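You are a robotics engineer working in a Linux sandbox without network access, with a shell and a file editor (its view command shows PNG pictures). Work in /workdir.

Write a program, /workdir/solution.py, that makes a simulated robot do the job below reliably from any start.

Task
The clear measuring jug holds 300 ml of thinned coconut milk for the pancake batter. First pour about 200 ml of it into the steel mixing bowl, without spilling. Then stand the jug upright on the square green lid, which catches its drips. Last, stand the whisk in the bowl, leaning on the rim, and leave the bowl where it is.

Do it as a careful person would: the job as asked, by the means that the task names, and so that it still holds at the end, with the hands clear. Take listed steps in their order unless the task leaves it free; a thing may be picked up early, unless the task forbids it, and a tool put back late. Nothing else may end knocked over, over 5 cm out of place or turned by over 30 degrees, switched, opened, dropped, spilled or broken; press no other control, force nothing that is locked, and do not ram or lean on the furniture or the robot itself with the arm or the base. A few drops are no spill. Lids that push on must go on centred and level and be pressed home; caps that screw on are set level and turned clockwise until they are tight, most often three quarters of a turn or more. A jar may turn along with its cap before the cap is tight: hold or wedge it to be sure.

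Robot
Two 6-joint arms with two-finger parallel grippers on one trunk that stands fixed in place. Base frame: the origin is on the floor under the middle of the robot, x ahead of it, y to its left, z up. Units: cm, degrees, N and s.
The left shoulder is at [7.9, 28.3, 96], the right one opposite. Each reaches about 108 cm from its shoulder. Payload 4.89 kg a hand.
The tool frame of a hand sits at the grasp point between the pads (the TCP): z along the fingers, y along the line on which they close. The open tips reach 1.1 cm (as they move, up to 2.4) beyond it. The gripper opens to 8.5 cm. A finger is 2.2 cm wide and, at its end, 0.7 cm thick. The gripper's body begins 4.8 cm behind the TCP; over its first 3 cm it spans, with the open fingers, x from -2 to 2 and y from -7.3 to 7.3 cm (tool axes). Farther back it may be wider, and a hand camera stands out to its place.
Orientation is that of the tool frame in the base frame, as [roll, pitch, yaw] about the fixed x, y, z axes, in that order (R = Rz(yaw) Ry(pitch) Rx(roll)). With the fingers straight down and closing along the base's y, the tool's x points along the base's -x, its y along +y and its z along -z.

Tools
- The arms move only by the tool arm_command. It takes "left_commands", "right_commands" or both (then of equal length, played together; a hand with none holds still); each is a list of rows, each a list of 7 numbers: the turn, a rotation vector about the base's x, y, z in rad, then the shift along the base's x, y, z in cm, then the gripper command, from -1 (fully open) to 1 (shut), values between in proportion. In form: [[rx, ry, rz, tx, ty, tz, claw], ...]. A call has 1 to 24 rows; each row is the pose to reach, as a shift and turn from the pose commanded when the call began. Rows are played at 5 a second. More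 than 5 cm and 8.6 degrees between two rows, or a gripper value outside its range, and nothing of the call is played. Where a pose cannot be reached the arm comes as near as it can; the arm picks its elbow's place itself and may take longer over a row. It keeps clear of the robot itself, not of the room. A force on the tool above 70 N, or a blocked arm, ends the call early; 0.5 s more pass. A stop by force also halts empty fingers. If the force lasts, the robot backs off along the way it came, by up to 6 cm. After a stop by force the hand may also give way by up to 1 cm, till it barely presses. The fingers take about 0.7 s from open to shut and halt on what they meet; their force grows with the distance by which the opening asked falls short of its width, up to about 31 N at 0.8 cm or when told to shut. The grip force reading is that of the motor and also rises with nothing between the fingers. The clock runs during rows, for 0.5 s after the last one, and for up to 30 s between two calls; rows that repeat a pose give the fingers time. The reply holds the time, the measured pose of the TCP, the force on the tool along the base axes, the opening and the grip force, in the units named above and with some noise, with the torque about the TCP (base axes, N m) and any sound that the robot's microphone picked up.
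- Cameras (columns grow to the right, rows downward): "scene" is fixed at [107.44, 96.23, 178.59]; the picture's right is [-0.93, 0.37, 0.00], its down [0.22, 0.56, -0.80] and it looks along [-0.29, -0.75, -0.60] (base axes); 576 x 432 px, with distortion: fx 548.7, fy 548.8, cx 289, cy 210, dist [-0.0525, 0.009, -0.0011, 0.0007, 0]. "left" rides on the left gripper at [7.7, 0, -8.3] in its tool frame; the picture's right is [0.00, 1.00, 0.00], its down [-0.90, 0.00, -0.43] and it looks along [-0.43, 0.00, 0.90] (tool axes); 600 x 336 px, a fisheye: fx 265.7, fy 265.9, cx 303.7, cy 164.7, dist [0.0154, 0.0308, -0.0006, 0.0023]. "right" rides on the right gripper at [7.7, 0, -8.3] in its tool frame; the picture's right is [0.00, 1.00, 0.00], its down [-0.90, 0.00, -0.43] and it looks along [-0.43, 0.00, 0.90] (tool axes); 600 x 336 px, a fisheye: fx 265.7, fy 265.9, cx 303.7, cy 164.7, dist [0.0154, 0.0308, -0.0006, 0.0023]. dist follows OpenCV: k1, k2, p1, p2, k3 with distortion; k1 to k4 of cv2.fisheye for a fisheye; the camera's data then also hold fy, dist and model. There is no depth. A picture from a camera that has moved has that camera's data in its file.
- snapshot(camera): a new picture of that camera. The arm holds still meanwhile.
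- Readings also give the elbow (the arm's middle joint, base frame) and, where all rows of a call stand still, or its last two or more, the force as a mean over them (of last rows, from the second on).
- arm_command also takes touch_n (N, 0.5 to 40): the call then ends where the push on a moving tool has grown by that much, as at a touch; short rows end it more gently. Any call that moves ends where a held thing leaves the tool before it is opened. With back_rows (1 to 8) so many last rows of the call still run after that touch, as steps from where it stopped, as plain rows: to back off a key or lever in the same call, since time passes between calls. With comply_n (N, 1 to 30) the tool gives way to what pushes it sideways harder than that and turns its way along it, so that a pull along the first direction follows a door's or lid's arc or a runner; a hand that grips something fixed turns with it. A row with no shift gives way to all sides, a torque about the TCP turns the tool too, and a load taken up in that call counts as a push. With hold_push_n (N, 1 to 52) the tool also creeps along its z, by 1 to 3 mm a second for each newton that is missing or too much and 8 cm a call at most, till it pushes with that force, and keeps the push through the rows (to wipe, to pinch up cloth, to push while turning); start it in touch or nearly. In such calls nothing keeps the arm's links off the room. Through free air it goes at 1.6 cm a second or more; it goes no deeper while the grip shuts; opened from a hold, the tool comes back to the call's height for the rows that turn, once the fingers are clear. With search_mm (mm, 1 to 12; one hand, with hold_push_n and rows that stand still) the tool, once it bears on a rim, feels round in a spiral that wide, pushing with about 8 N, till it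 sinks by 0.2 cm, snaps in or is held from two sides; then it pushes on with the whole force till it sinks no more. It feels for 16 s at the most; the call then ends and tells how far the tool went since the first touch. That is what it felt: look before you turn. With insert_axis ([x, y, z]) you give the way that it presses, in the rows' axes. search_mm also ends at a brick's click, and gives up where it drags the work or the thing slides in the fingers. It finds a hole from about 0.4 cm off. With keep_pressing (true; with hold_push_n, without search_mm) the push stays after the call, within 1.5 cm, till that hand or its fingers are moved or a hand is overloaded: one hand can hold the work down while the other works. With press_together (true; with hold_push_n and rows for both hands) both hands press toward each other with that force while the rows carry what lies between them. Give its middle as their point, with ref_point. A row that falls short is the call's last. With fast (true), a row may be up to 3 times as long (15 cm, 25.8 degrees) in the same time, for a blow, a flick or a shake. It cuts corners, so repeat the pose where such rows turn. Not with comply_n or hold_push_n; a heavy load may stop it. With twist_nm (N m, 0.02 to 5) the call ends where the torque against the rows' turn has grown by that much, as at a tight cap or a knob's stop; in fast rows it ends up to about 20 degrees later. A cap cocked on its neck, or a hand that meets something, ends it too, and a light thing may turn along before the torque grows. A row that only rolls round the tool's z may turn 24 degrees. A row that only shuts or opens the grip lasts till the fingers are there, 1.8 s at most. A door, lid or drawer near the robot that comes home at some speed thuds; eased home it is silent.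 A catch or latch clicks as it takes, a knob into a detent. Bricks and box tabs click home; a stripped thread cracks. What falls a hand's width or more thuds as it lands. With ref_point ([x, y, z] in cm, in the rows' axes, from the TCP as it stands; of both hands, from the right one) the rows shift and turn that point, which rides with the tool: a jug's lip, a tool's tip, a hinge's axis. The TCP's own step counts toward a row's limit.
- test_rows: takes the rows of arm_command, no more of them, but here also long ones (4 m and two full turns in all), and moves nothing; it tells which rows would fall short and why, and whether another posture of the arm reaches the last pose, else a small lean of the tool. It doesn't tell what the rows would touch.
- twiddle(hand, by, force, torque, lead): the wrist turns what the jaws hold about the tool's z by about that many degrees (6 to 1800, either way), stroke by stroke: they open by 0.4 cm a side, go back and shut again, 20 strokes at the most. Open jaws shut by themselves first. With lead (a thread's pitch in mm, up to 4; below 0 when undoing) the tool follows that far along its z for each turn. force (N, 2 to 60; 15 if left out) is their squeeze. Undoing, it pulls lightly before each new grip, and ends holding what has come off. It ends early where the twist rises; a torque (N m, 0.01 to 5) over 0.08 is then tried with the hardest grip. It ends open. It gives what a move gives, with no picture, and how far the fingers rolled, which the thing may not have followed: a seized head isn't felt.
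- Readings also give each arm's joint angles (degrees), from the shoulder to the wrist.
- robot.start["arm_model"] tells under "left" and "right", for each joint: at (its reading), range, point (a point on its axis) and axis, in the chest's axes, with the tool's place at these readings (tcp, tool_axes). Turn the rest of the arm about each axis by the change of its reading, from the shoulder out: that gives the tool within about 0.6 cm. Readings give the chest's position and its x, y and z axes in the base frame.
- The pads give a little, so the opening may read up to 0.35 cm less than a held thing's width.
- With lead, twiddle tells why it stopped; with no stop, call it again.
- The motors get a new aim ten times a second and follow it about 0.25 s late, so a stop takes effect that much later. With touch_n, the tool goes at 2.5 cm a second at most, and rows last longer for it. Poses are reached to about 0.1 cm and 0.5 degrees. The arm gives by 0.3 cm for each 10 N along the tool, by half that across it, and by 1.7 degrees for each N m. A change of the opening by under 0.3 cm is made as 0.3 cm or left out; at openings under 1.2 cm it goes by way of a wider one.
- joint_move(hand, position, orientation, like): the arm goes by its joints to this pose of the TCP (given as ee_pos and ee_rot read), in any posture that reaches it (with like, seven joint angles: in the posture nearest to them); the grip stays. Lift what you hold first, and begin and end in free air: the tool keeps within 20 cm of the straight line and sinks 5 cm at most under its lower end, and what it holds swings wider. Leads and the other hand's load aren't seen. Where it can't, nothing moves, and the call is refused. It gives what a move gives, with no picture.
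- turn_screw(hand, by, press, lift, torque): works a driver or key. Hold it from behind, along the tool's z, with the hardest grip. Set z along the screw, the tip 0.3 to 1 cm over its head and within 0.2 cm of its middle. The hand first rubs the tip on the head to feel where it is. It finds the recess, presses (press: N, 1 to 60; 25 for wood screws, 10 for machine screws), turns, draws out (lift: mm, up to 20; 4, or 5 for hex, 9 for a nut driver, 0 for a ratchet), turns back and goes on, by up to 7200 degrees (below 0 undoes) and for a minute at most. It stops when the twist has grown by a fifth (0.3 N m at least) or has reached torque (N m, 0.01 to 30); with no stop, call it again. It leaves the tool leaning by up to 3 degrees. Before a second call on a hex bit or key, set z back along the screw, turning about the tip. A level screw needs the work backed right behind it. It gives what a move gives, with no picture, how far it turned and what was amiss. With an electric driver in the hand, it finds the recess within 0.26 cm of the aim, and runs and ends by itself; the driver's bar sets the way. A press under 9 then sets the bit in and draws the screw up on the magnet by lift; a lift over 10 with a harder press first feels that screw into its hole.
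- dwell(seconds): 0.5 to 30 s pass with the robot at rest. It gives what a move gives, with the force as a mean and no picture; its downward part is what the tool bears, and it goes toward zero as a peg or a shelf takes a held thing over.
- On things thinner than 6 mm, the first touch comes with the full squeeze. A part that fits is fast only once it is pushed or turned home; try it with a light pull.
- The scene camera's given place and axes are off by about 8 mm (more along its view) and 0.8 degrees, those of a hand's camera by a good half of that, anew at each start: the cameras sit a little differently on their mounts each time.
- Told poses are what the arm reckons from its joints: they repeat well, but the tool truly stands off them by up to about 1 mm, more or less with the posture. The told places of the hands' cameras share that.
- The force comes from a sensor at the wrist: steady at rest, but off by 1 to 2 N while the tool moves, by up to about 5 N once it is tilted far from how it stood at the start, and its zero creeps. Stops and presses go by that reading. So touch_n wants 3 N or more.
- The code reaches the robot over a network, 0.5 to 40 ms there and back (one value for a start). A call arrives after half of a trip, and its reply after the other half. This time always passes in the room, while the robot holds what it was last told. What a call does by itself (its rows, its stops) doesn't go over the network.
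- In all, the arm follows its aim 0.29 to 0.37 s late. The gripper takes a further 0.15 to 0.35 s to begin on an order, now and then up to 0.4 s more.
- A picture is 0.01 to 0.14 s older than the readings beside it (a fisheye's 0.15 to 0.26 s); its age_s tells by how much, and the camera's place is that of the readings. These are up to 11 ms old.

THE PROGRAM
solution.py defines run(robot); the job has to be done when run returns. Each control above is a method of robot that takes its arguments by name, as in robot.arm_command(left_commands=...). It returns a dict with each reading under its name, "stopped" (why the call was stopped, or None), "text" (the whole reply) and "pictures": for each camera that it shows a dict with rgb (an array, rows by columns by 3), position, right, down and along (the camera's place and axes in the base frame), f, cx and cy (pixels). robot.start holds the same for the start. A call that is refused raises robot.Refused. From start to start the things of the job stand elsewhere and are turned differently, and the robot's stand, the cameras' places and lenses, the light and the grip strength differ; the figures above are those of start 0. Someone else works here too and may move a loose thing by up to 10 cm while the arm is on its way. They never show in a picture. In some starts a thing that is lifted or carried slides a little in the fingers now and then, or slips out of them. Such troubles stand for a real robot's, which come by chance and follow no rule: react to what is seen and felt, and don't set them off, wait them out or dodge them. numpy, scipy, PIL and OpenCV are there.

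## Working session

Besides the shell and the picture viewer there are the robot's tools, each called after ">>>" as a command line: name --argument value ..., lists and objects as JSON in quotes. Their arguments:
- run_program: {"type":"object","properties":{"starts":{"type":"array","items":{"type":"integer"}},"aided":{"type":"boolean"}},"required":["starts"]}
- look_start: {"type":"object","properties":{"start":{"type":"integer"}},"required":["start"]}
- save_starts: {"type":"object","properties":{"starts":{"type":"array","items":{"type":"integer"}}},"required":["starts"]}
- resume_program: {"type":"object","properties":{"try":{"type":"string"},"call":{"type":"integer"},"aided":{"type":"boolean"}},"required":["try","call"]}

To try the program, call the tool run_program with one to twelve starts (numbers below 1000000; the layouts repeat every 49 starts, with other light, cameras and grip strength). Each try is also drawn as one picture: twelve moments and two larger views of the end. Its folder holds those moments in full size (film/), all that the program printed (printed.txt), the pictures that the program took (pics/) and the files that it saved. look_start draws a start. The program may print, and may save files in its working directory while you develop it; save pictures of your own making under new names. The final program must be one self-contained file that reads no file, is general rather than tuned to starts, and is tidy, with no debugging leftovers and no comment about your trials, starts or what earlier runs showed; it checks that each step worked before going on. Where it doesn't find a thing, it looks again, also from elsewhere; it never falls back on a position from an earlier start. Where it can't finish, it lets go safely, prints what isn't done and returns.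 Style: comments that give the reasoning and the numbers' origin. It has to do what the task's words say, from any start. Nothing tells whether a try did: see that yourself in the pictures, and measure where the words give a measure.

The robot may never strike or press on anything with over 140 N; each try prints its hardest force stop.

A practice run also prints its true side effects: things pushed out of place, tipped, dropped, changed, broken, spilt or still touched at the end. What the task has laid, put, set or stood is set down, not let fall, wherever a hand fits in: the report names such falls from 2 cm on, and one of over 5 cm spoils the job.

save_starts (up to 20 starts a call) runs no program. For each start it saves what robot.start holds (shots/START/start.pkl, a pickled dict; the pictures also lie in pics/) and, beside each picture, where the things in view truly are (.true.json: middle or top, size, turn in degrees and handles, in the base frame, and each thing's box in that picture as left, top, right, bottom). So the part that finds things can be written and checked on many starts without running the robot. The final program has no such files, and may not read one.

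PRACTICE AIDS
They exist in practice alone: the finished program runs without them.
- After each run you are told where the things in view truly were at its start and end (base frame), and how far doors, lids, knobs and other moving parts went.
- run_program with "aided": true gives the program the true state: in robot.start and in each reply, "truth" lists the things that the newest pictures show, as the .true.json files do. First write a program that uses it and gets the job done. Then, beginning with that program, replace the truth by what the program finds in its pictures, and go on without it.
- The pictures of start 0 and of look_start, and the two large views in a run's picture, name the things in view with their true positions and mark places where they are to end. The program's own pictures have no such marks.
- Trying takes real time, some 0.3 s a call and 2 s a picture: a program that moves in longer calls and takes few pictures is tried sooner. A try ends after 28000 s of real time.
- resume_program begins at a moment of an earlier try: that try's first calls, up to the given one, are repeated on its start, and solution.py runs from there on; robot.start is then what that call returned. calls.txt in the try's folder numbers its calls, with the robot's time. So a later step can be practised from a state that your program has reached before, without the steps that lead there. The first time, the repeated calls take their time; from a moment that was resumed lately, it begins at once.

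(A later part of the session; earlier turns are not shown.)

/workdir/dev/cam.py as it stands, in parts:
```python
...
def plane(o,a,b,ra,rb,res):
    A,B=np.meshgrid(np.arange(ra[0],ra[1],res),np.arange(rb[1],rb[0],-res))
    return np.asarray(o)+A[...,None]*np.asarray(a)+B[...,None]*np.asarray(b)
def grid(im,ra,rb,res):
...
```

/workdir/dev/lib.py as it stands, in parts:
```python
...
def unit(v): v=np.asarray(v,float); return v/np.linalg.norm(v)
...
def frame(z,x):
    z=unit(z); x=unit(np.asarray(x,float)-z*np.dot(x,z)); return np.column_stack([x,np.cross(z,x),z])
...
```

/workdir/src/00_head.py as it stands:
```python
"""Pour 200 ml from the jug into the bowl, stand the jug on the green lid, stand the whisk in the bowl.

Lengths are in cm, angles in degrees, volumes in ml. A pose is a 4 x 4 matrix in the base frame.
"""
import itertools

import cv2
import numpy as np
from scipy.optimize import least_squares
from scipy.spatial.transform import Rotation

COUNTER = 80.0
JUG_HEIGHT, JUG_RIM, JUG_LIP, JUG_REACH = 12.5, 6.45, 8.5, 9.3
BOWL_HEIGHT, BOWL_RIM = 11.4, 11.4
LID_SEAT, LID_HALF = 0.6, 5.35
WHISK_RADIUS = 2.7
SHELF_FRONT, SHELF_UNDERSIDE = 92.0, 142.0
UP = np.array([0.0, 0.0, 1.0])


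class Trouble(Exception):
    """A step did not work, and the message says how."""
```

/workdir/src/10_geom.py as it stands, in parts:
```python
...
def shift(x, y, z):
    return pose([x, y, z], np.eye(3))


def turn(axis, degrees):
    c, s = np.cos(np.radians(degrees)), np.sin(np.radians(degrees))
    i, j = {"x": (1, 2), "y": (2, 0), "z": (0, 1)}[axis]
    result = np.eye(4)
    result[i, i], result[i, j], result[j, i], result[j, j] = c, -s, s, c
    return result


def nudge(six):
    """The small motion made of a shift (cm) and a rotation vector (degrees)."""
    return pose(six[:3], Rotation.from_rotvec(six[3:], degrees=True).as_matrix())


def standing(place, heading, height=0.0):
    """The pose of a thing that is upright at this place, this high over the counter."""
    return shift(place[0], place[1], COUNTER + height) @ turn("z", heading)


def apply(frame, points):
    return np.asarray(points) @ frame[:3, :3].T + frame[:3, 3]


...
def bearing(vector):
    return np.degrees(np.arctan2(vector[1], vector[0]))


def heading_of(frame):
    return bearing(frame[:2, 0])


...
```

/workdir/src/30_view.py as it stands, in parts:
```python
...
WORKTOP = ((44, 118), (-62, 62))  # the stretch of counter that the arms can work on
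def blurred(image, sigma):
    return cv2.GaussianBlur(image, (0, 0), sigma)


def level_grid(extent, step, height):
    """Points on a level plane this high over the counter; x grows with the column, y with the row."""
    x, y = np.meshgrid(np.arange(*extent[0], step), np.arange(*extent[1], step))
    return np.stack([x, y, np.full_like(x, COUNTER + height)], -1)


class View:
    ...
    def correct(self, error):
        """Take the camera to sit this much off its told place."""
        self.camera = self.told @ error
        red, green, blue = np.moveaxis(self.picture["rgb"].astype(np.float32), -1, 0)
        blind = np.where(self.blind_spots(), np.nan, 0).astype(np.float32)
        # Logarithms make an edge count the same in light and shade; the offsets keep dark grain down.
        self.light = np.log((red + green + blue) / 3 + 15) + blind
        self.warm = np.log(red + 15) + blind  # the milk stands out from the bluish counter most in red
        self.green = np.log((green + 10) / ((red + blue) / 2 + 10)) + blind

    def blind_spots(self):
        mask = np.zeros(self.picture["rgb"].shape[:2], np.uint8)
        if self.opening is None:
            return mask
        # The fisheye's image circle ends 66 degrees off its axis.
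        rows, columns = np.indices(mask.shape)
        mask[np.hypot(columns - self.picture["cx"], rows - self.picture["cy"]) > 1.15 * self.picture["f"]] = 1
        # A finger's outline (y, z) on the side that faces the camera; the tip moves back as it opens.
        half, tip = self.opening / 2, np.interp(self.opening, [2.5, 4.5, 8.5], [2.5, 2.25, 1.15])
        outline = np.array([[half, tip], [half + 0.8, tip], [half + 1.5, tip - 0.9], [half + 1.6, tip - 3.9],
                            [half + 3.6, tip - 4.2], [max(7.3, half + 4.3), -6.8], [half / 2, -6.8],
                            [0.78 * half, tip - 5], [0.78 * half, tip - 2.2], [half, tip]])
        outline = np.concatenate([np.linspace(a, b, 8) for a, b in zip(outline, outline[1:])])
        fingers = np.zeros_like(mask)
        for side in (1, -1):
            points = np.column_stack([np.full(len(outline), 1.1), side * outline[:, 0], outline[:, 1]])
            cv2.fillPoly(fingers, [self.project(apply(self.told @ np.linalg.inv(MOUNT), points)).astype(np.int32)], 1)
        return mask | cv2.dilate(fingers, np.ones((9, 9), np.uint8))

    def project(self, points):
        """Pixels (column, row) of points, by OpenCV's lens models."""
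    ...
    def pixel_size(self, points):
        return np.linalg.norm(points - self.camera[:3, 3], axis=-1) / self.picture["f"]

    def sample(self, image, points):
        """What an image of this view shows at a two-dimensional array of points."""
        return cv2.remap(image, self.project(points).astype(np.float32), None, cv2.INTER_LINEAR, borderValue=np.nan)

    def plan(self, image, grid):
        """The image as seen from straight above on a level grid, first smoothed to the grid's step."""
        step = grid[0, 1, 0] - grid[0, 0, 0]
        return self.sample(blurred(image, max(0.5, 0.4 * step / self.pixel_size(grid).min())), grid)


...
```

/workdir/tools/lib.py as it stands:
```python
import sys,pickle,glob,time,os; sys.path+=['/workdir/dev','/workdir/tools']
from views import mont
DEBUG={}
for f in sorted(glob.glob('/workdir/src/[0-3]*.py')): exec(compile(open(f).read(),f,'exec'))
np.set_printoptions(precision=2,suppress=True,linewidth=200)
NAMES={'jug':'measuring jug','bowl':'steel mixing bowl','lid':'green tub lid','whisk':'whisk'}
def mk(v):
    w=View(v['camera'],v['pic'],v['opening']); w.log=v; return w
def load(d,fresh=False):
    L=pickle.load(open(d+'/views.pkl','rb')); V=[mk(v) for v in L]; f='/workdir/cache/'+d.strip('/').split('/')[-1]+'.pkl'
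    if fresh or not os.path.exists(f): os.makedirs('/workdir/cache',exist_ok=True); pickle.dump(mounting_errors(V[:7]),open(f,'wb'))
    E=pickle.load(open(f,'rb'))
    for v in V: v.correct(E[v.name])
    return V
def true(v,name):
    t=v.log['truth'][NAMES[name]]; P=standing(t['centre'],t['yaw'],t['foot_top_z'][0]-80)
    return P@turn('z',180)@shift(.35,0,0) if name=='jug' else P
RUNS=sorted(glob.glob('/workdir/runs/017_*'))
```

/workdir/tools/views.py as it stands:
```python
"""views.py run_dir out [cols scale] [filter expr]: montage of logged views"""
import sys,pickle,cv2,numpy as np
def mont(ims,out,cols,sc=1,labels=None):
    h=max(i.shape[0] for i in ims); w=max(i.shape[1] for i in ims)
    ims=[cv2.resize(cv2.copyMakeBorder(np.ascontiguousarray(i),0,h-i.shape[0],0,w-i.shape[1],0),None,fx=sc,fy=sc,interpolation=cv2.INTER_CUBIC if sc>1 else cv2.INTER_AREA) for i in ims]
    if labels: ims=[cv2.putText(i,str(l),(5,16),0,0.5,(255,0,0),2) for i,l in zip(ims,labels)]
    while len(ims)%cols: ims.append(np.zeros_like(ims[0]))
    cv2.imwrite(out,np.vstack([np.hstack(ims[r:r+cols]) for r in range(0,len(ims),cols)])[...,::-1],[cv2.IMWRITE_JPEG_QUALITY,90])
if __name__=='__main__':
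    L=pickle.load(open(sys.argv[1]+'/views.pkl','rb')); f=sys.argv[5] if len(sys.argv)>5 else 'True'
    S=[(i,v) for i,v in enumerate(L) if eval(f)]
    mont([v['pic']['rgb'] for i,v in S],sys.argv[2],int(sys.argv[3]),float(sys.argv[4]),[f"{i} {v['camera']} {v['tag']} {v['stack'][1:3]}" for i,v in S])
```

View /workdir/v/a.jpg

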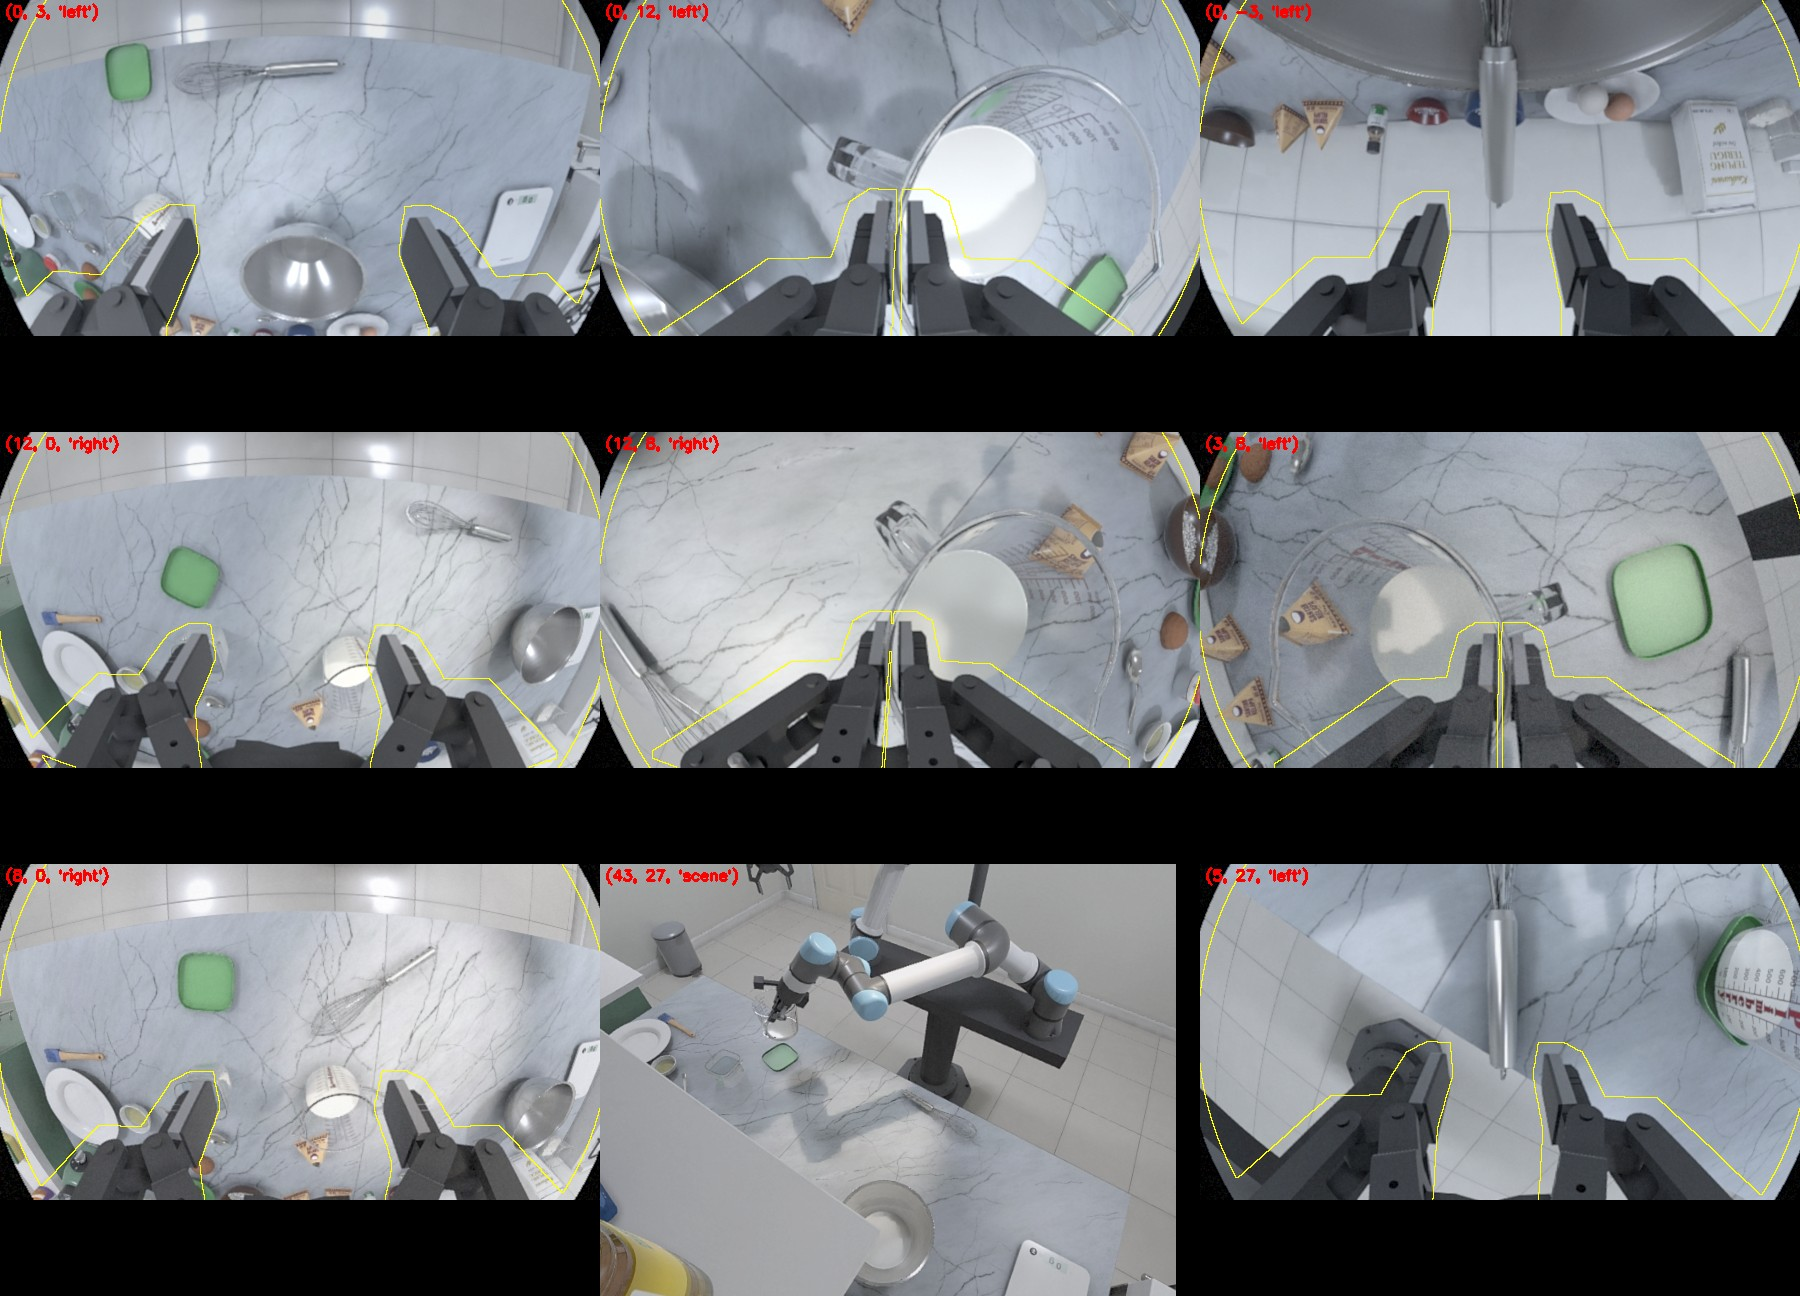

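```bash
cd /workdir && python - <<'E'
s=open('src/30_view.py').read()
s=s.replace("[2.5, 2.25, 1.15]","[2.4, 2.15, 1.1]").replace("np.ones((9, 9), np.uint8)","np.ones((5, 5), np.uint8)")
open('src/30_view.py','w').write(s)
E
cat > /tmp/a.py <<'E'
exec(open('/workdir/tools/lib.py').read())
from cam import plane,grid
ALL=[load(d) for d in RUNS]
def avg(name,z,ra,rb,res,sel,ch='light',grad=True):
    acc=0;n=0
    for V in ALL:
        for i,v in enumerate(V):
            if not sel(i,v): continue
            T=true(v,name); P=plane(apply(T,[0,0,z]),T[:3,0],T[:3,1],ra,rb,res)
            if v.pixel_size(T[:3,3])>.18: continue
            im=v.sample(getattr(v,ch),P)
            if grad:
                im=blurred(im,1.); im=np.hypot(cv2.Sobel(im,-1,1,0),cv2.Sobel(im,-1,0,1)); im=np.tanh(im/.25)
            acc=acc+np.nan_to_num(im); n=n+np.isfinite(im)
    m=acc/np.maximum(n,1); m=(m-m.min())/(m.max()-m.min()); print(name,n.max())
    return grid(np.repeat((m*255).astype(np.uint8)[...,None],3,2),ra,rb,res)
pre=lambda i,v:i<8
ims=[avg('jug',12.4,(-11,10),(-9,9),.03,pre),avg('jug',10.5,(-11,10),(-9,9),.03,pre),avg('jug',4,(-11,10),(-9,9),.03,pre,'warm'),avg('lid',1.0,(-7,7),(-7,7),.025,lambda i,v:i<20,'green',False)]
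mont(ims,'v/a.jpg',2)
ims=[avg('whisk',1.3,(-16,16),(-4,4),.025,lambda i,v:i<20),avg('whisk',2.5,(-16,16),(-4,4),.025,lambda i,v:i<20),avg('whisk',1.3,(-16,16),(-4,4),.025,lambda i,v:i<20,grad=False),avg('bowl',11.3,(-13,13),(0,13),.025,lambda i,v:i<8)]
mont(ims,'v/b.jpg',1)
E
python /tmp/a.py
```

```text
jug 30
jug 30
jug 30
lid 34
whisk 43
whisk 42
whisk 43
bowl 13
```

View /workdir/v/a.jpg

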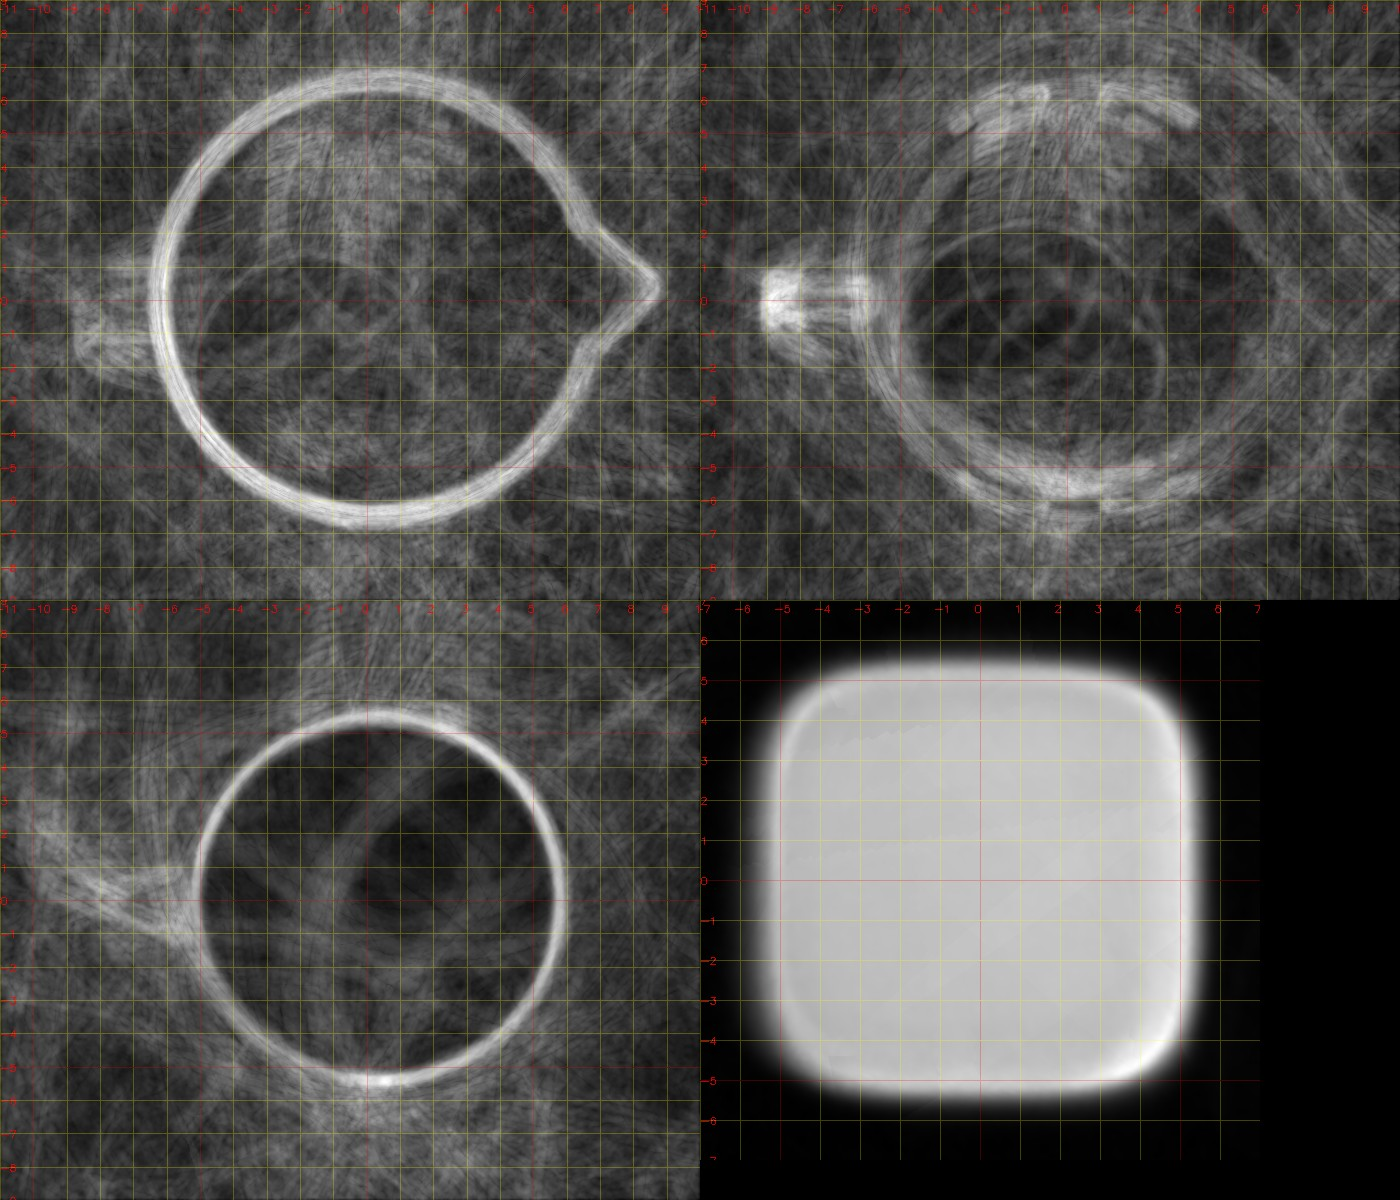

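View /workdir/v/b.jpg

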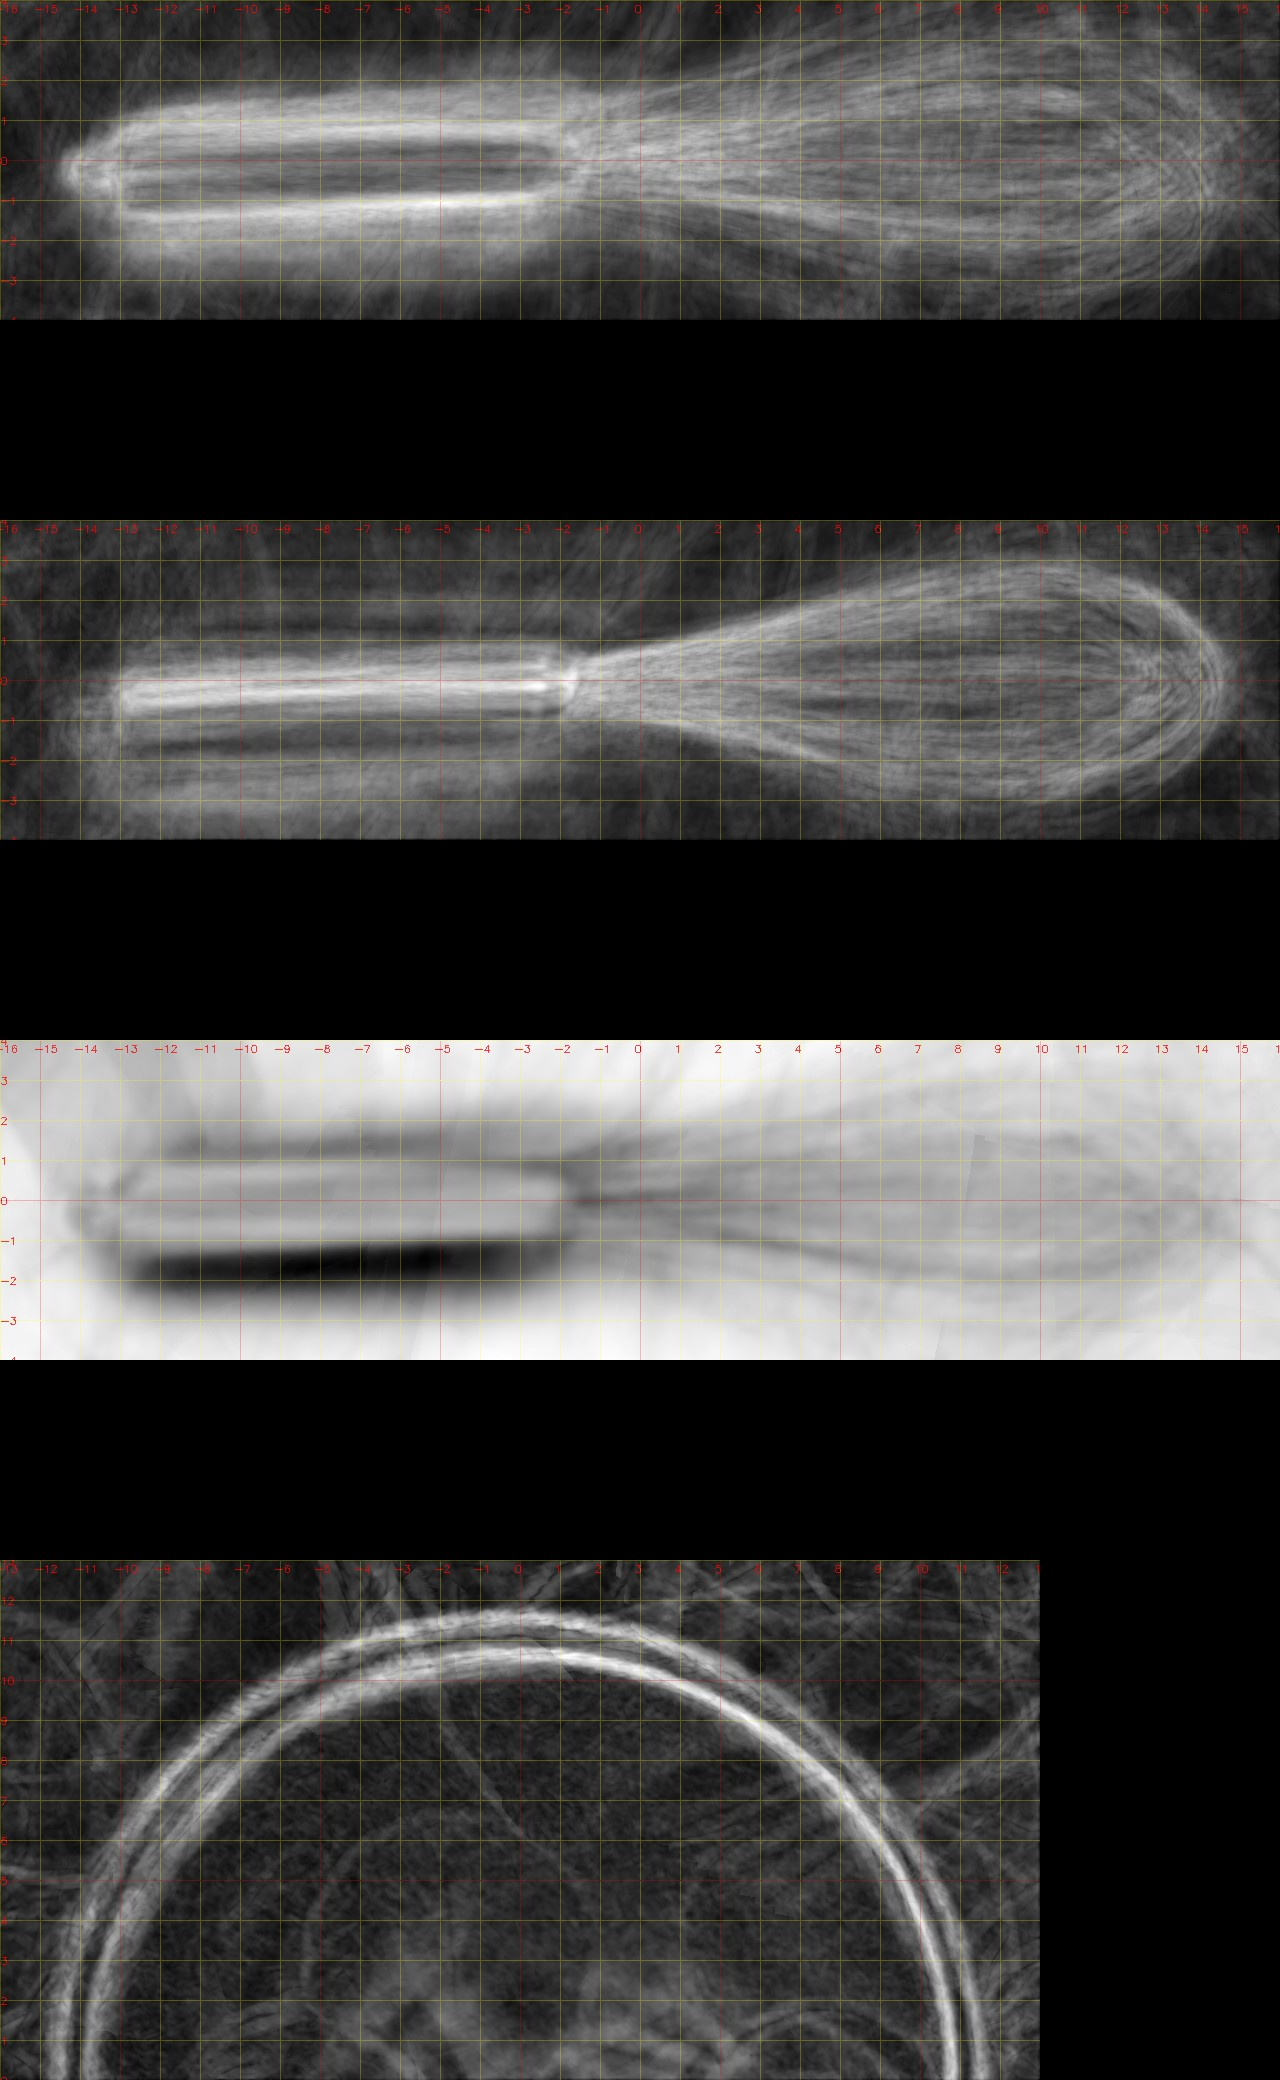

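```bash
cd /workdir && cat > src/32_shapes.py <<'E'


# ---------------------------------------------------------------- what the things look like

# A line that a thing shows, in the base frame. It is looked for in one of a view's images, either as a
# band of some width in which anything may be light or dark, or (width 0) as an edge that is lighter inside.
Line = collections.namedtuple("Line", "points image width shown", defaults=[True])


def circle(radius, height, count):
    angles = np.linspace(0, 2 * np.pi, count, endpoint=False)
    return np.column_stack([radius * np.cos(angles), radius * np.sin(angles), np.full(count, height)])


def bowl_lines(place, eye, level):
    return [Line(apply(place, circle(radius, BOWL_HEIGHT - 0.1, 90)), "light", 0.1) for radius in (10.7, BOWL_RIM)]


def lid_lines(place, eye, level):
    """The lid is a superellipse. Against the counter one sees its far side's top and its near side's foot."""
    ring = circle(1, 0, 80)
    ring *= LID_HALF / np.linalg.norm(ring, ord=4.6, axis=1, keepdims=True)
    near = np.sum(np.cross(np.gradient(ring, axis=0), UP) * (apply(np.linalg.inv(place), eye) - ring), 1) > 0
    return [Line(apply(place, ring + 1.05 * UP), "green", 0, ~near), Line(apply(place, ring + 0.15 * UP), "green", 0, near)]


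def milk_lines(place, eye, level):
    """The outline of the milk in the jug, whose surface lies this far over the middle of the jug's foot."""
    outward, up = circle(1, 0, 90), place[2, :3]
    foot, slope = JUG_INSIDE * outward + JUG_FLOOR * UP, UP + JUG_FLARE * outward
    depth = level - foot @ up
    on_wall = foot + slope * (depth / (slope @ up))[:, None]
    across = up * [1, 1, 0] / max(up[0] ** 2 + up[1] ** 2, 1e-9)
    surface = np.where(depth[:, None] > 0, on_wall, foot + depth[:, None] * across)  # tipped, it bares the floor
    near = np.sum((outward - JUG_FLARE * UP) * (apply(np.linalg.inv(place), eye) - foot), 1) > 0
    return [Line(apply(place, surface), "warm", 0, ~near | (depth < 0)), Line(apply(place, foot), "warm", 0, near & (depth > 0))]


def milk_volume(place, level):
    """The milk under that level, summed over 200 slices of the jug, each of them a segment of a circle."""
    up, rises = place[2, :3], (np.arange(200) + 0.5) / 200 * (JUG_HEIGHT - JUG_FLOOR)
    radii = JUG_INSIDE + JUG_FLARE * rises
    reach = np.clip((level - up[2] * (JUG_FLOOR + rises)) / max(np.hypot(up[0], up[1]), 0.02) / radii, -1, 1)
    return np.mean(radii ** 2 * (np.arccos(-reach) + reach * np.sqrt(1 - reach ** 2))) * (JUG_HEIGHT - JUG_FLOOR)


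def milk_level(place, volume):
    return brentq(lambda level: milk_volume(place, level) - max(volume, 1), -10, 15)


def jug_lines(place, eye, level):
    """The clear jug shows by its rim, the V of its spout, the top of its handle, and the milk."""
    rim = circle(JUG_RIM, JUG_HEIGHT - 0.1, 110)[5:-4]
    across = np.linspace(-1.5, 1.5, 20)
    spout = np.column_stack([np.minimum(JUG_LIP - 1.2 * abs(across), JUG_LIP - 0.2), across, 0 * across + rim[0, 2]])
    handle = [np.linspace([-6.8, side, 10.4], [-9.2, side, 10.2], 8) for side in (-0.65, 0.65)]
    return [Line(apply(place, points), "light", 0.14) for points in (rim, spout, *handle)] + milk_lines(place, eye, level)


def whisk_lines(place, eye, level):
    """The outlines of the handle and of the balloon of wires, and the handle's two ends."""
    lying = place @ shift(0, 0, 1.9) @ turn("y", -4.1)  # on the counter the axis rises toward the balloon
    axis = lying[:3, 0]
    aside = unit(np.cross(axis, eye - lying[:3, 3]))

    def outline(along, radii):
        return lying[:3, 3] + np.outer(along, axis) + np.outer(radii, aside)

    grip, wires = np.linspace(-12.7, -2.5, 30), np.r_[np.linspace(-1, 12, 24), 12.5, 13, 13.4, 13.8, 14.1, 14.3]
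    balloon = np.interp(wires, [-1, 2, 5, 8, 10, 12, 13, 13.8, 14.4], [0.55, 1.15, 1.95, 2.5, 2.6, 2.3, 1.85, 1.2, 0.2])
    arc = np.linspace(-0.6, 0.6, 8)
    crown = np.sqrt(0.75 ** 2 - arc ** 2)[:, None] * np.cross(aside, axis)
    return ([Line(outline(grip, 0 * grip + 0.95 * side), "light", 0.06) for side in (1, -1)]
            + [Line(outline(wires, balloon * side), "light", 0.25) for side in (1, -1)]
            + [Line(outline(0 * arc + end, arc) + crown, "light", 0.15) for end in (-13.1, -1.7)])


SHAPES = {"bowl": bowl_lines, "lid": lid_lines, "jug": jug_lines, "whisk": whisk_lines}
E
cat > src/34_fit.py <<'E'


# ---------------------------------------------------------------- finding things

GRAIN = 0.012  # a slope of the logarithmic images, per pixel, that is no more than the cameras' grain
Sighting = collections.namedtuple("Sighting", "place level score seen")


def slopes(image):
    return cv2.Sobel(image, -1, 1, 0, scale=1 / 8), cv2.Sobel(image, -1, 0, 1, scale=1 / 8)


def line_profiles(view, line, moved, offsets):
    """For each visible point of a line: how much the picture looks like the line at these offsets across it,
    and the offsets that the moved copies of the line have there. Offsets are in cm at the point's distance."""
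    pixels, size = view.project(line.points), view.pixel_size(line.points)
    along = unit(np.gradient(pixels, axis=0))
    across = along @ [[0, 1], [-1, 0]]
    spots = (pixels[:, None] + across[:, None] * (offsets / size[:, None])[..., None]).astype(np.float32)
    slope = np.stack([cv2.remap(part, spots, None, cv2.INTER_LINEAR, borderValue=np.nan)
                      for part in view.slopes[line.image]], -1)
    crosswise, lengthwise = (np.einsum("pok,pk->po", slope, way) for way in (across, along))
    # A slope counts by its direction, and only by the logarithm of its strength, so faint lines count too.
    square = crosswise ** 2 + lengthwise ** 2
    match = np.log1p(square / GRAIN ** 2) * (crosswise ** 2 - lengthwise ** 2) / (square + GRAIN ** 2) / 4
    if not line.width:
        match *= crosswise < 0
    shown = line.shown & np.isfinite(match[:, len(offsets) // 2])
    match = gaussian_filter1d(np.nan_to_num(match), max(line.width, 0.04) / (offsets[1] - offsets[0]), axis=1)
    shifts = np.column_stack([np.sum((view.project(copy.points) - pixels) * across, 1) * size for copy in moved])
    return match[shown], shifts[shown]


def fit(name, views, guess, level, spread, pivot=np.eye(4)):
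    """The pose near a guess in which a thing's lines agree best with the pictures, and its milk's level.

    Spread tells how far off the guess may be: in shift and turn at the pivot (a frame on the thing), and in level.
    Random tries narrow in on the best ones, on profiles that sharpen as they do; a stray edge can't hold that up.
    """
    def state(change):
        return guess @ pivot @ nudge(change[:6] * spread[:6]) @ np.linalg.inv(pivot), level + change[6] * spread[6]

    def lines(change, view):
        place, height = state(change)
        return SHAPES[name](place, view.camera[:3, 3], height)

    random, spread = np.random.default_rng(0), np.array(spread)
    best, scatter = np.zeros(7), np.eye(7)
    offsets, step = np.linspace(-2.5, 2.5, 167, retstep=True)
    for rounds in (5, 5, 8):
        start = best
        parts = [line_profiles(view, line, moved, offsets) for view in views
                 for line, *moved in zip(lines(start, view), *(lines(start + 0.05 * way, view) for way in np.eye(7)))]
        match, shifts = (np.concatenate(part).astype(np.float32) for part in zip(*parts))
        if len(match) < 20:
            return Sighting(guess, level, 0.0, 0)
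        rows = np.indices((len(match), 1000), np.float32)[0]
        for _ in range(rounds):
            tries = random.multivariate_normal(best, scatter, 1000)
            columns = (shifts @ (tries - start).T / (0.05 * step) + len(offsets) // 2).astype(np.float32)
            softened = gaussian_filter1d(match, 0.3 * np.median(columns.std(1)) + 0.1, axis=1)
            scores = cv2.remap(softened, columns, rows, cv2.INTER_LINEAR).mean(0)
            elite = np.argsort(0.002 * np.sum(tries ** 2, 1) - scores)[:80]
            best, scatter = tries[elite].mean(0), 1.3 * np.cov(tries[elite].T)
    DEBUG['parts']=[(len(m),m[:,83].mean() if len(m) else 0) for m,_ in parts]
    return Sighting(*state(best), scores[elite].mean(), len(match))


def candidates(name, views, height, level, extent):
    """The likeliest poses of a thing that stands or lies anywhere in this part of the counter.

    Each of its lines is looked for on the level plane that it lies in. Seen on that plane, the line is
    in the same spot for all views, while whatever is higher or lower is not, and averages out.
    """
    step, reach = 0.4, 40
    far_above = np.array([0, 0, 1000])
    fields = {}
    for line in SHAPES[name](shift(0, 0, height), far_above, level):
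        key = line.image, round(line.points[:, 2].mean() * 2) / 2
        fields.setdefault(key, []).append(line)
    scores, headings = 0, np.arange(0, {"bowl": 1, "lid": 90}.get(name, 360), 5)
    for (image, z), lines in fields.items():
        grid = level_grid(np.add(extent, [-reach * step, reach * step]), step / 2, z)
        field, count = 0, 0.5
        for view in views:
            dx, dy = slopes(view.plan(getattr(view, image), grid))
            doubled = blurred(np.stack([dx * dx - dy * dy, 2 * dx * dy, dx * dx + dy * dy], -1), 1.5)[::2, ::2]
            field = field + np.nan_to_num(doubled[..., :2] / (doubled[..., 2:] + GRAIN ** 2))
            count = count + np.isfinite(doubled[..., 2:])
        field = (field / count ** 0.75).astype(np.float32)
        templates = np.zeros((len(headings), 2 * reach + 1, 2 * reach + 1, 2), np.float32)
        for template, heading in zip(templates, headings):
            for line in lines:
                points = apply(turn("z", heading), line.points)
                twice = 2 * np.radians(bearing(np.gradient(points, axis=0).T) + 90)
                column, row = np.round(points[:, :2] / step + reach).astype(int).T
                np.add.at(template, (row, column), (np.array([np.cos(twice), np.sin(twice)]) * line.shown).T)
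        scores = scores + np.array([cv2.matchTemplate(field, template, cv2.TM_CCORR) for template in templates])
    peaks = np.argwhere(scores == maximum_filter(scores, (9, 9, 9), mode=("wrap", "nearest", "nearest")))
    peaks = peaks[np.argsort(-scores[tuple(peaks.T)])[:3]]
    DEBUG['coarse']=scores[tuple(peaks.T)]
    return [standing(grid[2 * (row + reach), 2 * (column + reach)], headings[i], height) for i, row, column in peaks]
E
python - <<'E'
s=open('/workdir/src/00_head.py').read()
s=s.replace("import itertools","import collections\nimport itertools").replace("from scipy.optimize import least_squares","from scipy.ndimage import gaussian_filter1d, maximum_filter\nfrom scipy.optimize import brentq, least_squares")
s=s.replace("12.5, 6.45, 8.5, 9.3","12.5, 6.45, 8.4, 9.6\nJUG_FLOOR, JUG_INSIDE, JUG_FLARE = 0.4, 5.05, 0.1")
open('/workdir/src/00_head.py','w').write(s)
s=open('/workdir/src/30_view.py').read()
s=s.replace("/ 2 + 10)) + blind\n","/ 2 + 10)) + blind\n        self.slopes = {name: slopes(blurred(getattr(self, name), 0.7)) for name in (\"light\", \"warm\", \"green\")}\n")
open('/workdir/src/30_view.py','w').write(s)
s=open('/workdir/tools/lib.py').read()
s=s.replace("shift(.35,0,0)","turn('z',1.5)@shift(.63,0,0)")
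s+='''
def draw(v,name,place,level=0,sc=1,im=None,col=(255,0,0)):
    if im is None: im=cv2.resize((255*(v.picture['rgb']/255)**.8).astype(np.uint8),None,fx=sc,fy=sc,interpolation=cv2.INTER_CUBIC)
    for l in SHAPES[name](place,v.camera[:3,3],level):
        for p in v.project(l.points)[np.broadcast_to(l.shown,len(l.points))]:
            if np.abs(p).max()<2000: cv2.circle(im,tuple(np.round((p+.5)*sc-.5).astype(int)),0 if sc==1 else 1,col,-1)
    return im
def err(P,T,name):
    d=np.linalg.inv(T)@P; a=heading_of(d); a=0 if name=='bowl' else (a+45)%90-45 if name=='lid' else a
    return np.r_[d[:3,3] if name in('jug','whisk') else (P-T)[:3,3],a]
'''
open('/workdir/tools/lib.py','w').write(s)
E
cat > /tmp/a.py <<'E'
exec(open('/workdir/tools/lib.py').read())
for name in sys.argv[1:]:
  for d in RUNS:
    V=load(d)[:7]; t0=time.time(); C=candidates(name,V,0,4.0,WORKTOP); t1=time.time(); c=DEBUG['coarse']
    S=[fit(name,V,P,4.0,[.4,.4,0,0,0,3,.3]) for P in C]; T=true(V[6],name)
    print(name,d[-7:],f'{t1-t0:.1f} {time.time()-t1:.1f}',c.round(),np.array([s.score for s in S]),S[0].seen,err(C[0],T,name),err(S[0].place,T,name),round(S[0].level,2))
E
export OMP_NUM_THREADS=1; python /tmp/a.py bowl lid > /tmp/o1 2>&1 & python /tmp/a.py jug whisk > /tmp/o2 2>&1; wait; cat /tmp/o1 /tmp/o2
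```

```text
bowl _start0 0.5 1.1 [181.  63.  63.] [0.73 0.53 0.42] 855 [-0.2 -0.1  0.   0. ] [-0.26 -0.04  0.    0.  ] 4.0
bowl _start1 0.5 1.0 [176.  69.  47.] [0.7  0.45 0.47] 744 [-0.  -0.2  0.   0. ] [-0.05 -0.07  0.    0.  ] 4.0
bowl start11 0.5 0.9 [182.  48.  47.] [0.75 0.27 0.22] 843 [-0.2  0.1  0.   0. ] [-0.08  0.07  0.    0.  ] 4.0
bowl start12 0.4 1.0 [189.  44.  44.] [0.83 0.29 0.18] 818 [-0.2 -0.2  0.   0. ] [-0.14  0.02  0.    0.  ] 4.0
bowl _start2 0.4 1.1 [186.  45.  39.] [0.76 0.11 0.11] 861 [-0.2 -0.1  0.   0. ] [-0.15  0.08  0.    0.  ] 4.0
bowl start21 0.4 1.2 [180.  55.  46.] [0.73 0.12 0.27] 829 [-0.2 -0.3  0.   0. ] [-0.02 -0.02  0.    0.  ] 4.0
bowl _start3 0.4 1.4 [178.  69.  64.] [0.73 0.5  0.47] 790 [-0.   0.1  0.   0. ] [0.01 0.22 0.   0.  ] 4.0
bowl start43 0.4 1.0 [136.  55.  50.] [0.67 0.42 0.22] 558 [0.3 0.4 0.  0. ] [0.43 0.4  0.   0.  ] 4.0
bowl start46 0.4 1.0 [190.  48.  44.] [0.74 0.38 0.51] 948 [-0.4 -0.1  0.   0. ] [-0.29 -0.05  0.    0.  ] 4.0
bowl _start5 0.5 0.9 [179.  58.  52.] [0.74 0.55 0.2 ] 880 [-0.3 -0.3  0.   0. ] [0.03 0.01 0.   0.  ] 4.0
bowl _start6 0.4 0.9 [171.  93.  88.] [0.81 0.53 0.56] 696 [-0.2 -0.3  0.   0. ] [-0.13 -0.03  0.    0.  ] 4.0
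bowl _start8 0.4 0.9 [163.  69.  57.] [0.8  0.44 0.31] 759 [-0.5 -0.4  0.   0. ] [-0.04 -0.09  0.    0.  ] 4.0
lid _start0 1.3 0.6 [103.  22.  21.] [ 1.1  0.  -0. ] 400 [0.2 0.1 0.  0. ] [ 0.03 -0.13  0.    0.21] 4.0
lid _start1 1.2 0.7 [107.  21.  20.] [1.17 0.   0.02] 434 [-0.   0.3  0.   1. ] [0.03 0.04 0.   0.12] 4.0
lid start11 1.2 0.6 [87. 22. 20.] [ 0.9 -0.  -0. ] 425 [ 0.1  0.3  0.  -1. ] [-0.04  0.2   0.   -0.5 ] 4.0
lid start12 1.2 0.6 [98. 23. 22.] [ 1.14 -0.   -0.  ] 369 [-0.1  0.1  0.   3. ] [-0.01 -0.07  0.    0.45] 4.0
lid _start2 1.3 0.7 [105.  22.  21.] [1.13 0.   0.  ] 400 [-0.   0.3  0.   1. ] [ 0.01 -0.04  0.    0.82] 4.0
lid start21 1.2 0.7 [97. 20. 20.] [ 1.12 -0.    0.  ] 348 [-0.  -0.3  0.   2. ] [ 0.06 -0.29  0.    0.53] 4.0
lid _start3 1.3 0.6 [101.  23.  22.] [ 1.13  0.   -0.  ] 410 [-0.   0.1  0.   0. ] [-0.04  0.05  0.   -0.08] 4.0
lid start43 1.3 0.8 [106.  21.  20.] [ 1.14 -0.    0.  ] 453 [-0.1  0.1  0.   1. ] [ 0.04 -0.05  0.    0.03] 4.0
lid start46 1.2 0.7 [72. 46. 44.] [1.02 0.48 0.48] 298 [-0.   0.7  0.  -1. ] [ 0.07 -0.1   0.    0.65] 4.0
lid _start5 1.2 0.7 [109.  21.  21.] [1.17 0.   0.01] 475 [-0.   0.4  0.   2. ] [0.17 0.05 0.   0.71] 4.0
lid _start6 1.3 0.7 [101.  24.  24.] [ 1.14  0.   -0.  ] 400 [-0.1  0.3  0.   1. ] [-0.05 -0.08  0.    0.23] 4.0
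lid _start8 1.4 0.7 [100.  22.  21.] [ 1.14 -0.   -0.  ] 378 [0.1 0.1 0.  2. ] [-0.09  0.02  0.    0.24] 4.0
jug _start0 4.9 2.0 [176. 159. 159.] [0.62 0.58 0.59] 1269 [ 0.08 -0.1   0.    3.5 ] [-0.02 -0.02  0.    3.22] 4.0
jug _start1 4.5 2.0 [189. 175. 174.] [0.65 0.62 0.61] 1286 [-0.02 -0.04  0.    1.5 ] [ 0.16 -0.02  0.    3.12] 3.96
jug start11 4.8 1.8 [165. 157. 154.] [0.63 0.6  0.61] 1212 [0.17 0.13 0.   1.5 ] [ 0.16 -0.05  0.   -0.3 ] 3.94
jug start12 4.6 2.1 [182. 165. 161.] [0.64 0.6  0.58] 1256 [-0.04  0.11  0.    0.5 ] [-0.02  0.13  0.   -1.6 ] 3.99
jug _start2 4.6 2.1 [167. 154. 153.] [0.63 0.6  0.59] 1235 [-0.1   0.36  0.    0.5 ] [-0.04  0.21  0.   -1.56] 4.02
jug start21 4.9 2.0 [180. 167. 164.] [0.62 0.6  0.59] 1260 [ 0.03  0.26  0.   -0.5 ] [ 0.07  0.25  0.   -2.41] 4.05
jug _start3 4.7 2.1 [178. 163. 163.] [0.61 0.59 0.57] 1332 [0.28 0.03 0.   0.5 ] [ 0.18  0.07  0.   -0.58] 4.06
jug start43 5.0 1.9 [164. 150. 149.] [0.63 0.58 0.57] 1282 [0.41 0.06 0.   1.5 ] [ 0.59 -0.04  0.    1.54] 4.07
jug start46 4.3 1.8 [188. 165. 165.] [0.66 0.6  0.58] 1381 [-0.2   0.25  0.   -1.5 ] [-0.14  0.    0.   -0.64] 3.99
jug _start5 4.6 1.7 [185. 175. 170.] [0.64 0.6  0.58] 1345 [ 0.18  0.28  0.   -1.5 ] [-0.08  0.3   0.   -2.07] 4.01
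jug _start6 4.5 1.6 [152. 145. 137.] [0.67 0.64 0.6 ] 915 [-0.04  0.22  0.   -3.5 ] [-0.06  0.05  0.   -3.44] 4.0
jug _start8 4.8 1.8 [173. 158. 157.] [0.64 0.59 0.58] 1291 [-0.02 -0.02  0.   -1.5 ] [ 0.01  0.05  0.   -2.12] 3.98
whisk _start0 2.3 1.2 [118.  84.  75.] [0.6  0.33 0.28] 655 [ 0.19 -0.21  0.    2.  ] [ 0.07 -0.26  0.    1.28] 4.0
whisk _start1 2.1 0.9 [118.  79.  75.] [0.54 0.6  0.31] 674 [-0.09 -0.04  0.    3.  ] [-0.11 -0.53  0.    3.94] 4.0
whisk start11 2.1 1.0 [108.  77.  73.] [0.52 0.58 0.58] 650 [-0.24 -0.27  0.    4.  ] [-0.01 -0.42  0.    3.08] 4.0
whisk start12 2.4 1.1 [119.  82.  71.] [0.59 0.32 0.48] 663 [-0.09 -0.11  0.   -2.  ] [-0.05  0.26  0.   -2.12] 4.0
whisk _start2 2.4 1.0 [119.  79.  78.] [0.6  0.57 0.34] 652 [-0.2   0.25  0.    0.  ] [-0.14  0.05  0.    1.12] 4.0
whisk start21 2.4 1.0 [113.  86.  83.] [0.55 0.59 0.63] 675 [ 0.27  0.17  0.   -1.  ] [ 0.09 -0.21  0.    0.88] 4.0
whisk _start3 2.3 1.3 [119.  80.  75.] [0.52 0.33 0.62] 680 [ 0.03 -0.1   0.   -0.  ] [-0.   -0.56  0.    3.28] 4.0
whisk start43 2.1 1.0 [116.  78.  78.] [0.56 0.57 0.6 ] 680 [-0.04 -0.51  0.    2.  ] [ 0.21 -0.54  0.    3.38] 4.0
whisk start46 2.3 0.9 [111.  74.  71.] [0.54 0.57 0.63] 682 [-0.54 -0.28  0.    2.  ] [-0.46 -0.1   0.    1.25] 4.01
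whisk _start5 2.3 1.0 [115.  84.  80.] [0.56 0.63 0.65] 763 [-0.28 -0.06  0.    2.  ] [-0.13 -0.64  0.    3.94] 4.0
whisk _start6 2.2 1.2 [101.  75.  74.] [0.57 0.23 0.23] 615 [-0.36  0.02  0.   -2.  ] [-0.04 -0.05  0.    0.38] 4.0
whisk _start8 2.2 1.0 [109.  77.  77.] [0.55 0.34 0.21] 652 [ 0.03 -0.14  0.    2.  ] [-0.15 -0.13  0.    0.96] 4.0
```

```bash
cd /workdir && cat >> tools/lib.py <<'E'
def crop(v,name,P,level=4,sc=3,T=None,size=150):
    im=draw(v,name,P,level,sc)
    if T is not None: draw(v,name,T,level,sc,im,(0,255,0))
    c=np.clip(v.project(apply(P,[0,0,8 if name in('jug','bowl') else 0])),0,v.light.shape[::-1])*sc
    return cv2.getRectSubPix(im,(size*sc,size*sc),tuple(c.astype(float)))
E
cat > /tmp/a.py <<'E'
exec(open('/workdir/tools/lib.py').read())
ims=[];lab=[]
for name,st in (('whisk',1),('whisk',5),('jug',0),('jug',6)):
    V=load(f'runs/017_start{st}')[:8 if name=='jug' else 7]; T=true(V[6],name); S=fit(name,V,T,4.0,[.4,.4,0,0,0,3,.3]); print(err(S.place,T,name),S.level)
    print([round(fit(name,V,T,l,[.4,.4,0,0,0,3,.3]).level,2) for l in (3.6,4.4)])
    for v in sorted(V,key=lambda v:v.pixel_size(T[:3,3])+(not np.isfinite(v.sample(v.light,T[None,None,:3,3]))))[:4]:
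        ims.append(crop(v,name,S.place,S.level,size=160 if v.pixel_size(T[:3,3])>.12 else 160)); lab.append((st,v.name))
mont(ims,'v/a.jpg',4,1,lab)
E
python /tmp/a.py
```

```text
[-0.12 -0.13  0.    1.35] 4.001150179668168
[np.float64(3.6), np.float64(4.4)]
[-0.12 -0.63  0.    3.95] 3.9976111530925618
[np.float64(3.6), np.float64(4.4)]
[ 0.01  0.05  0.   -3.23] 3.967365228998044
[np.float64(3.94), np.float64(3.99)]
[-0.02  0.01  0.   -2.76] 4.010827953251477
[np.float64(3.97), np.float64(4.03)]
```

View /workdir/v/a.jpg

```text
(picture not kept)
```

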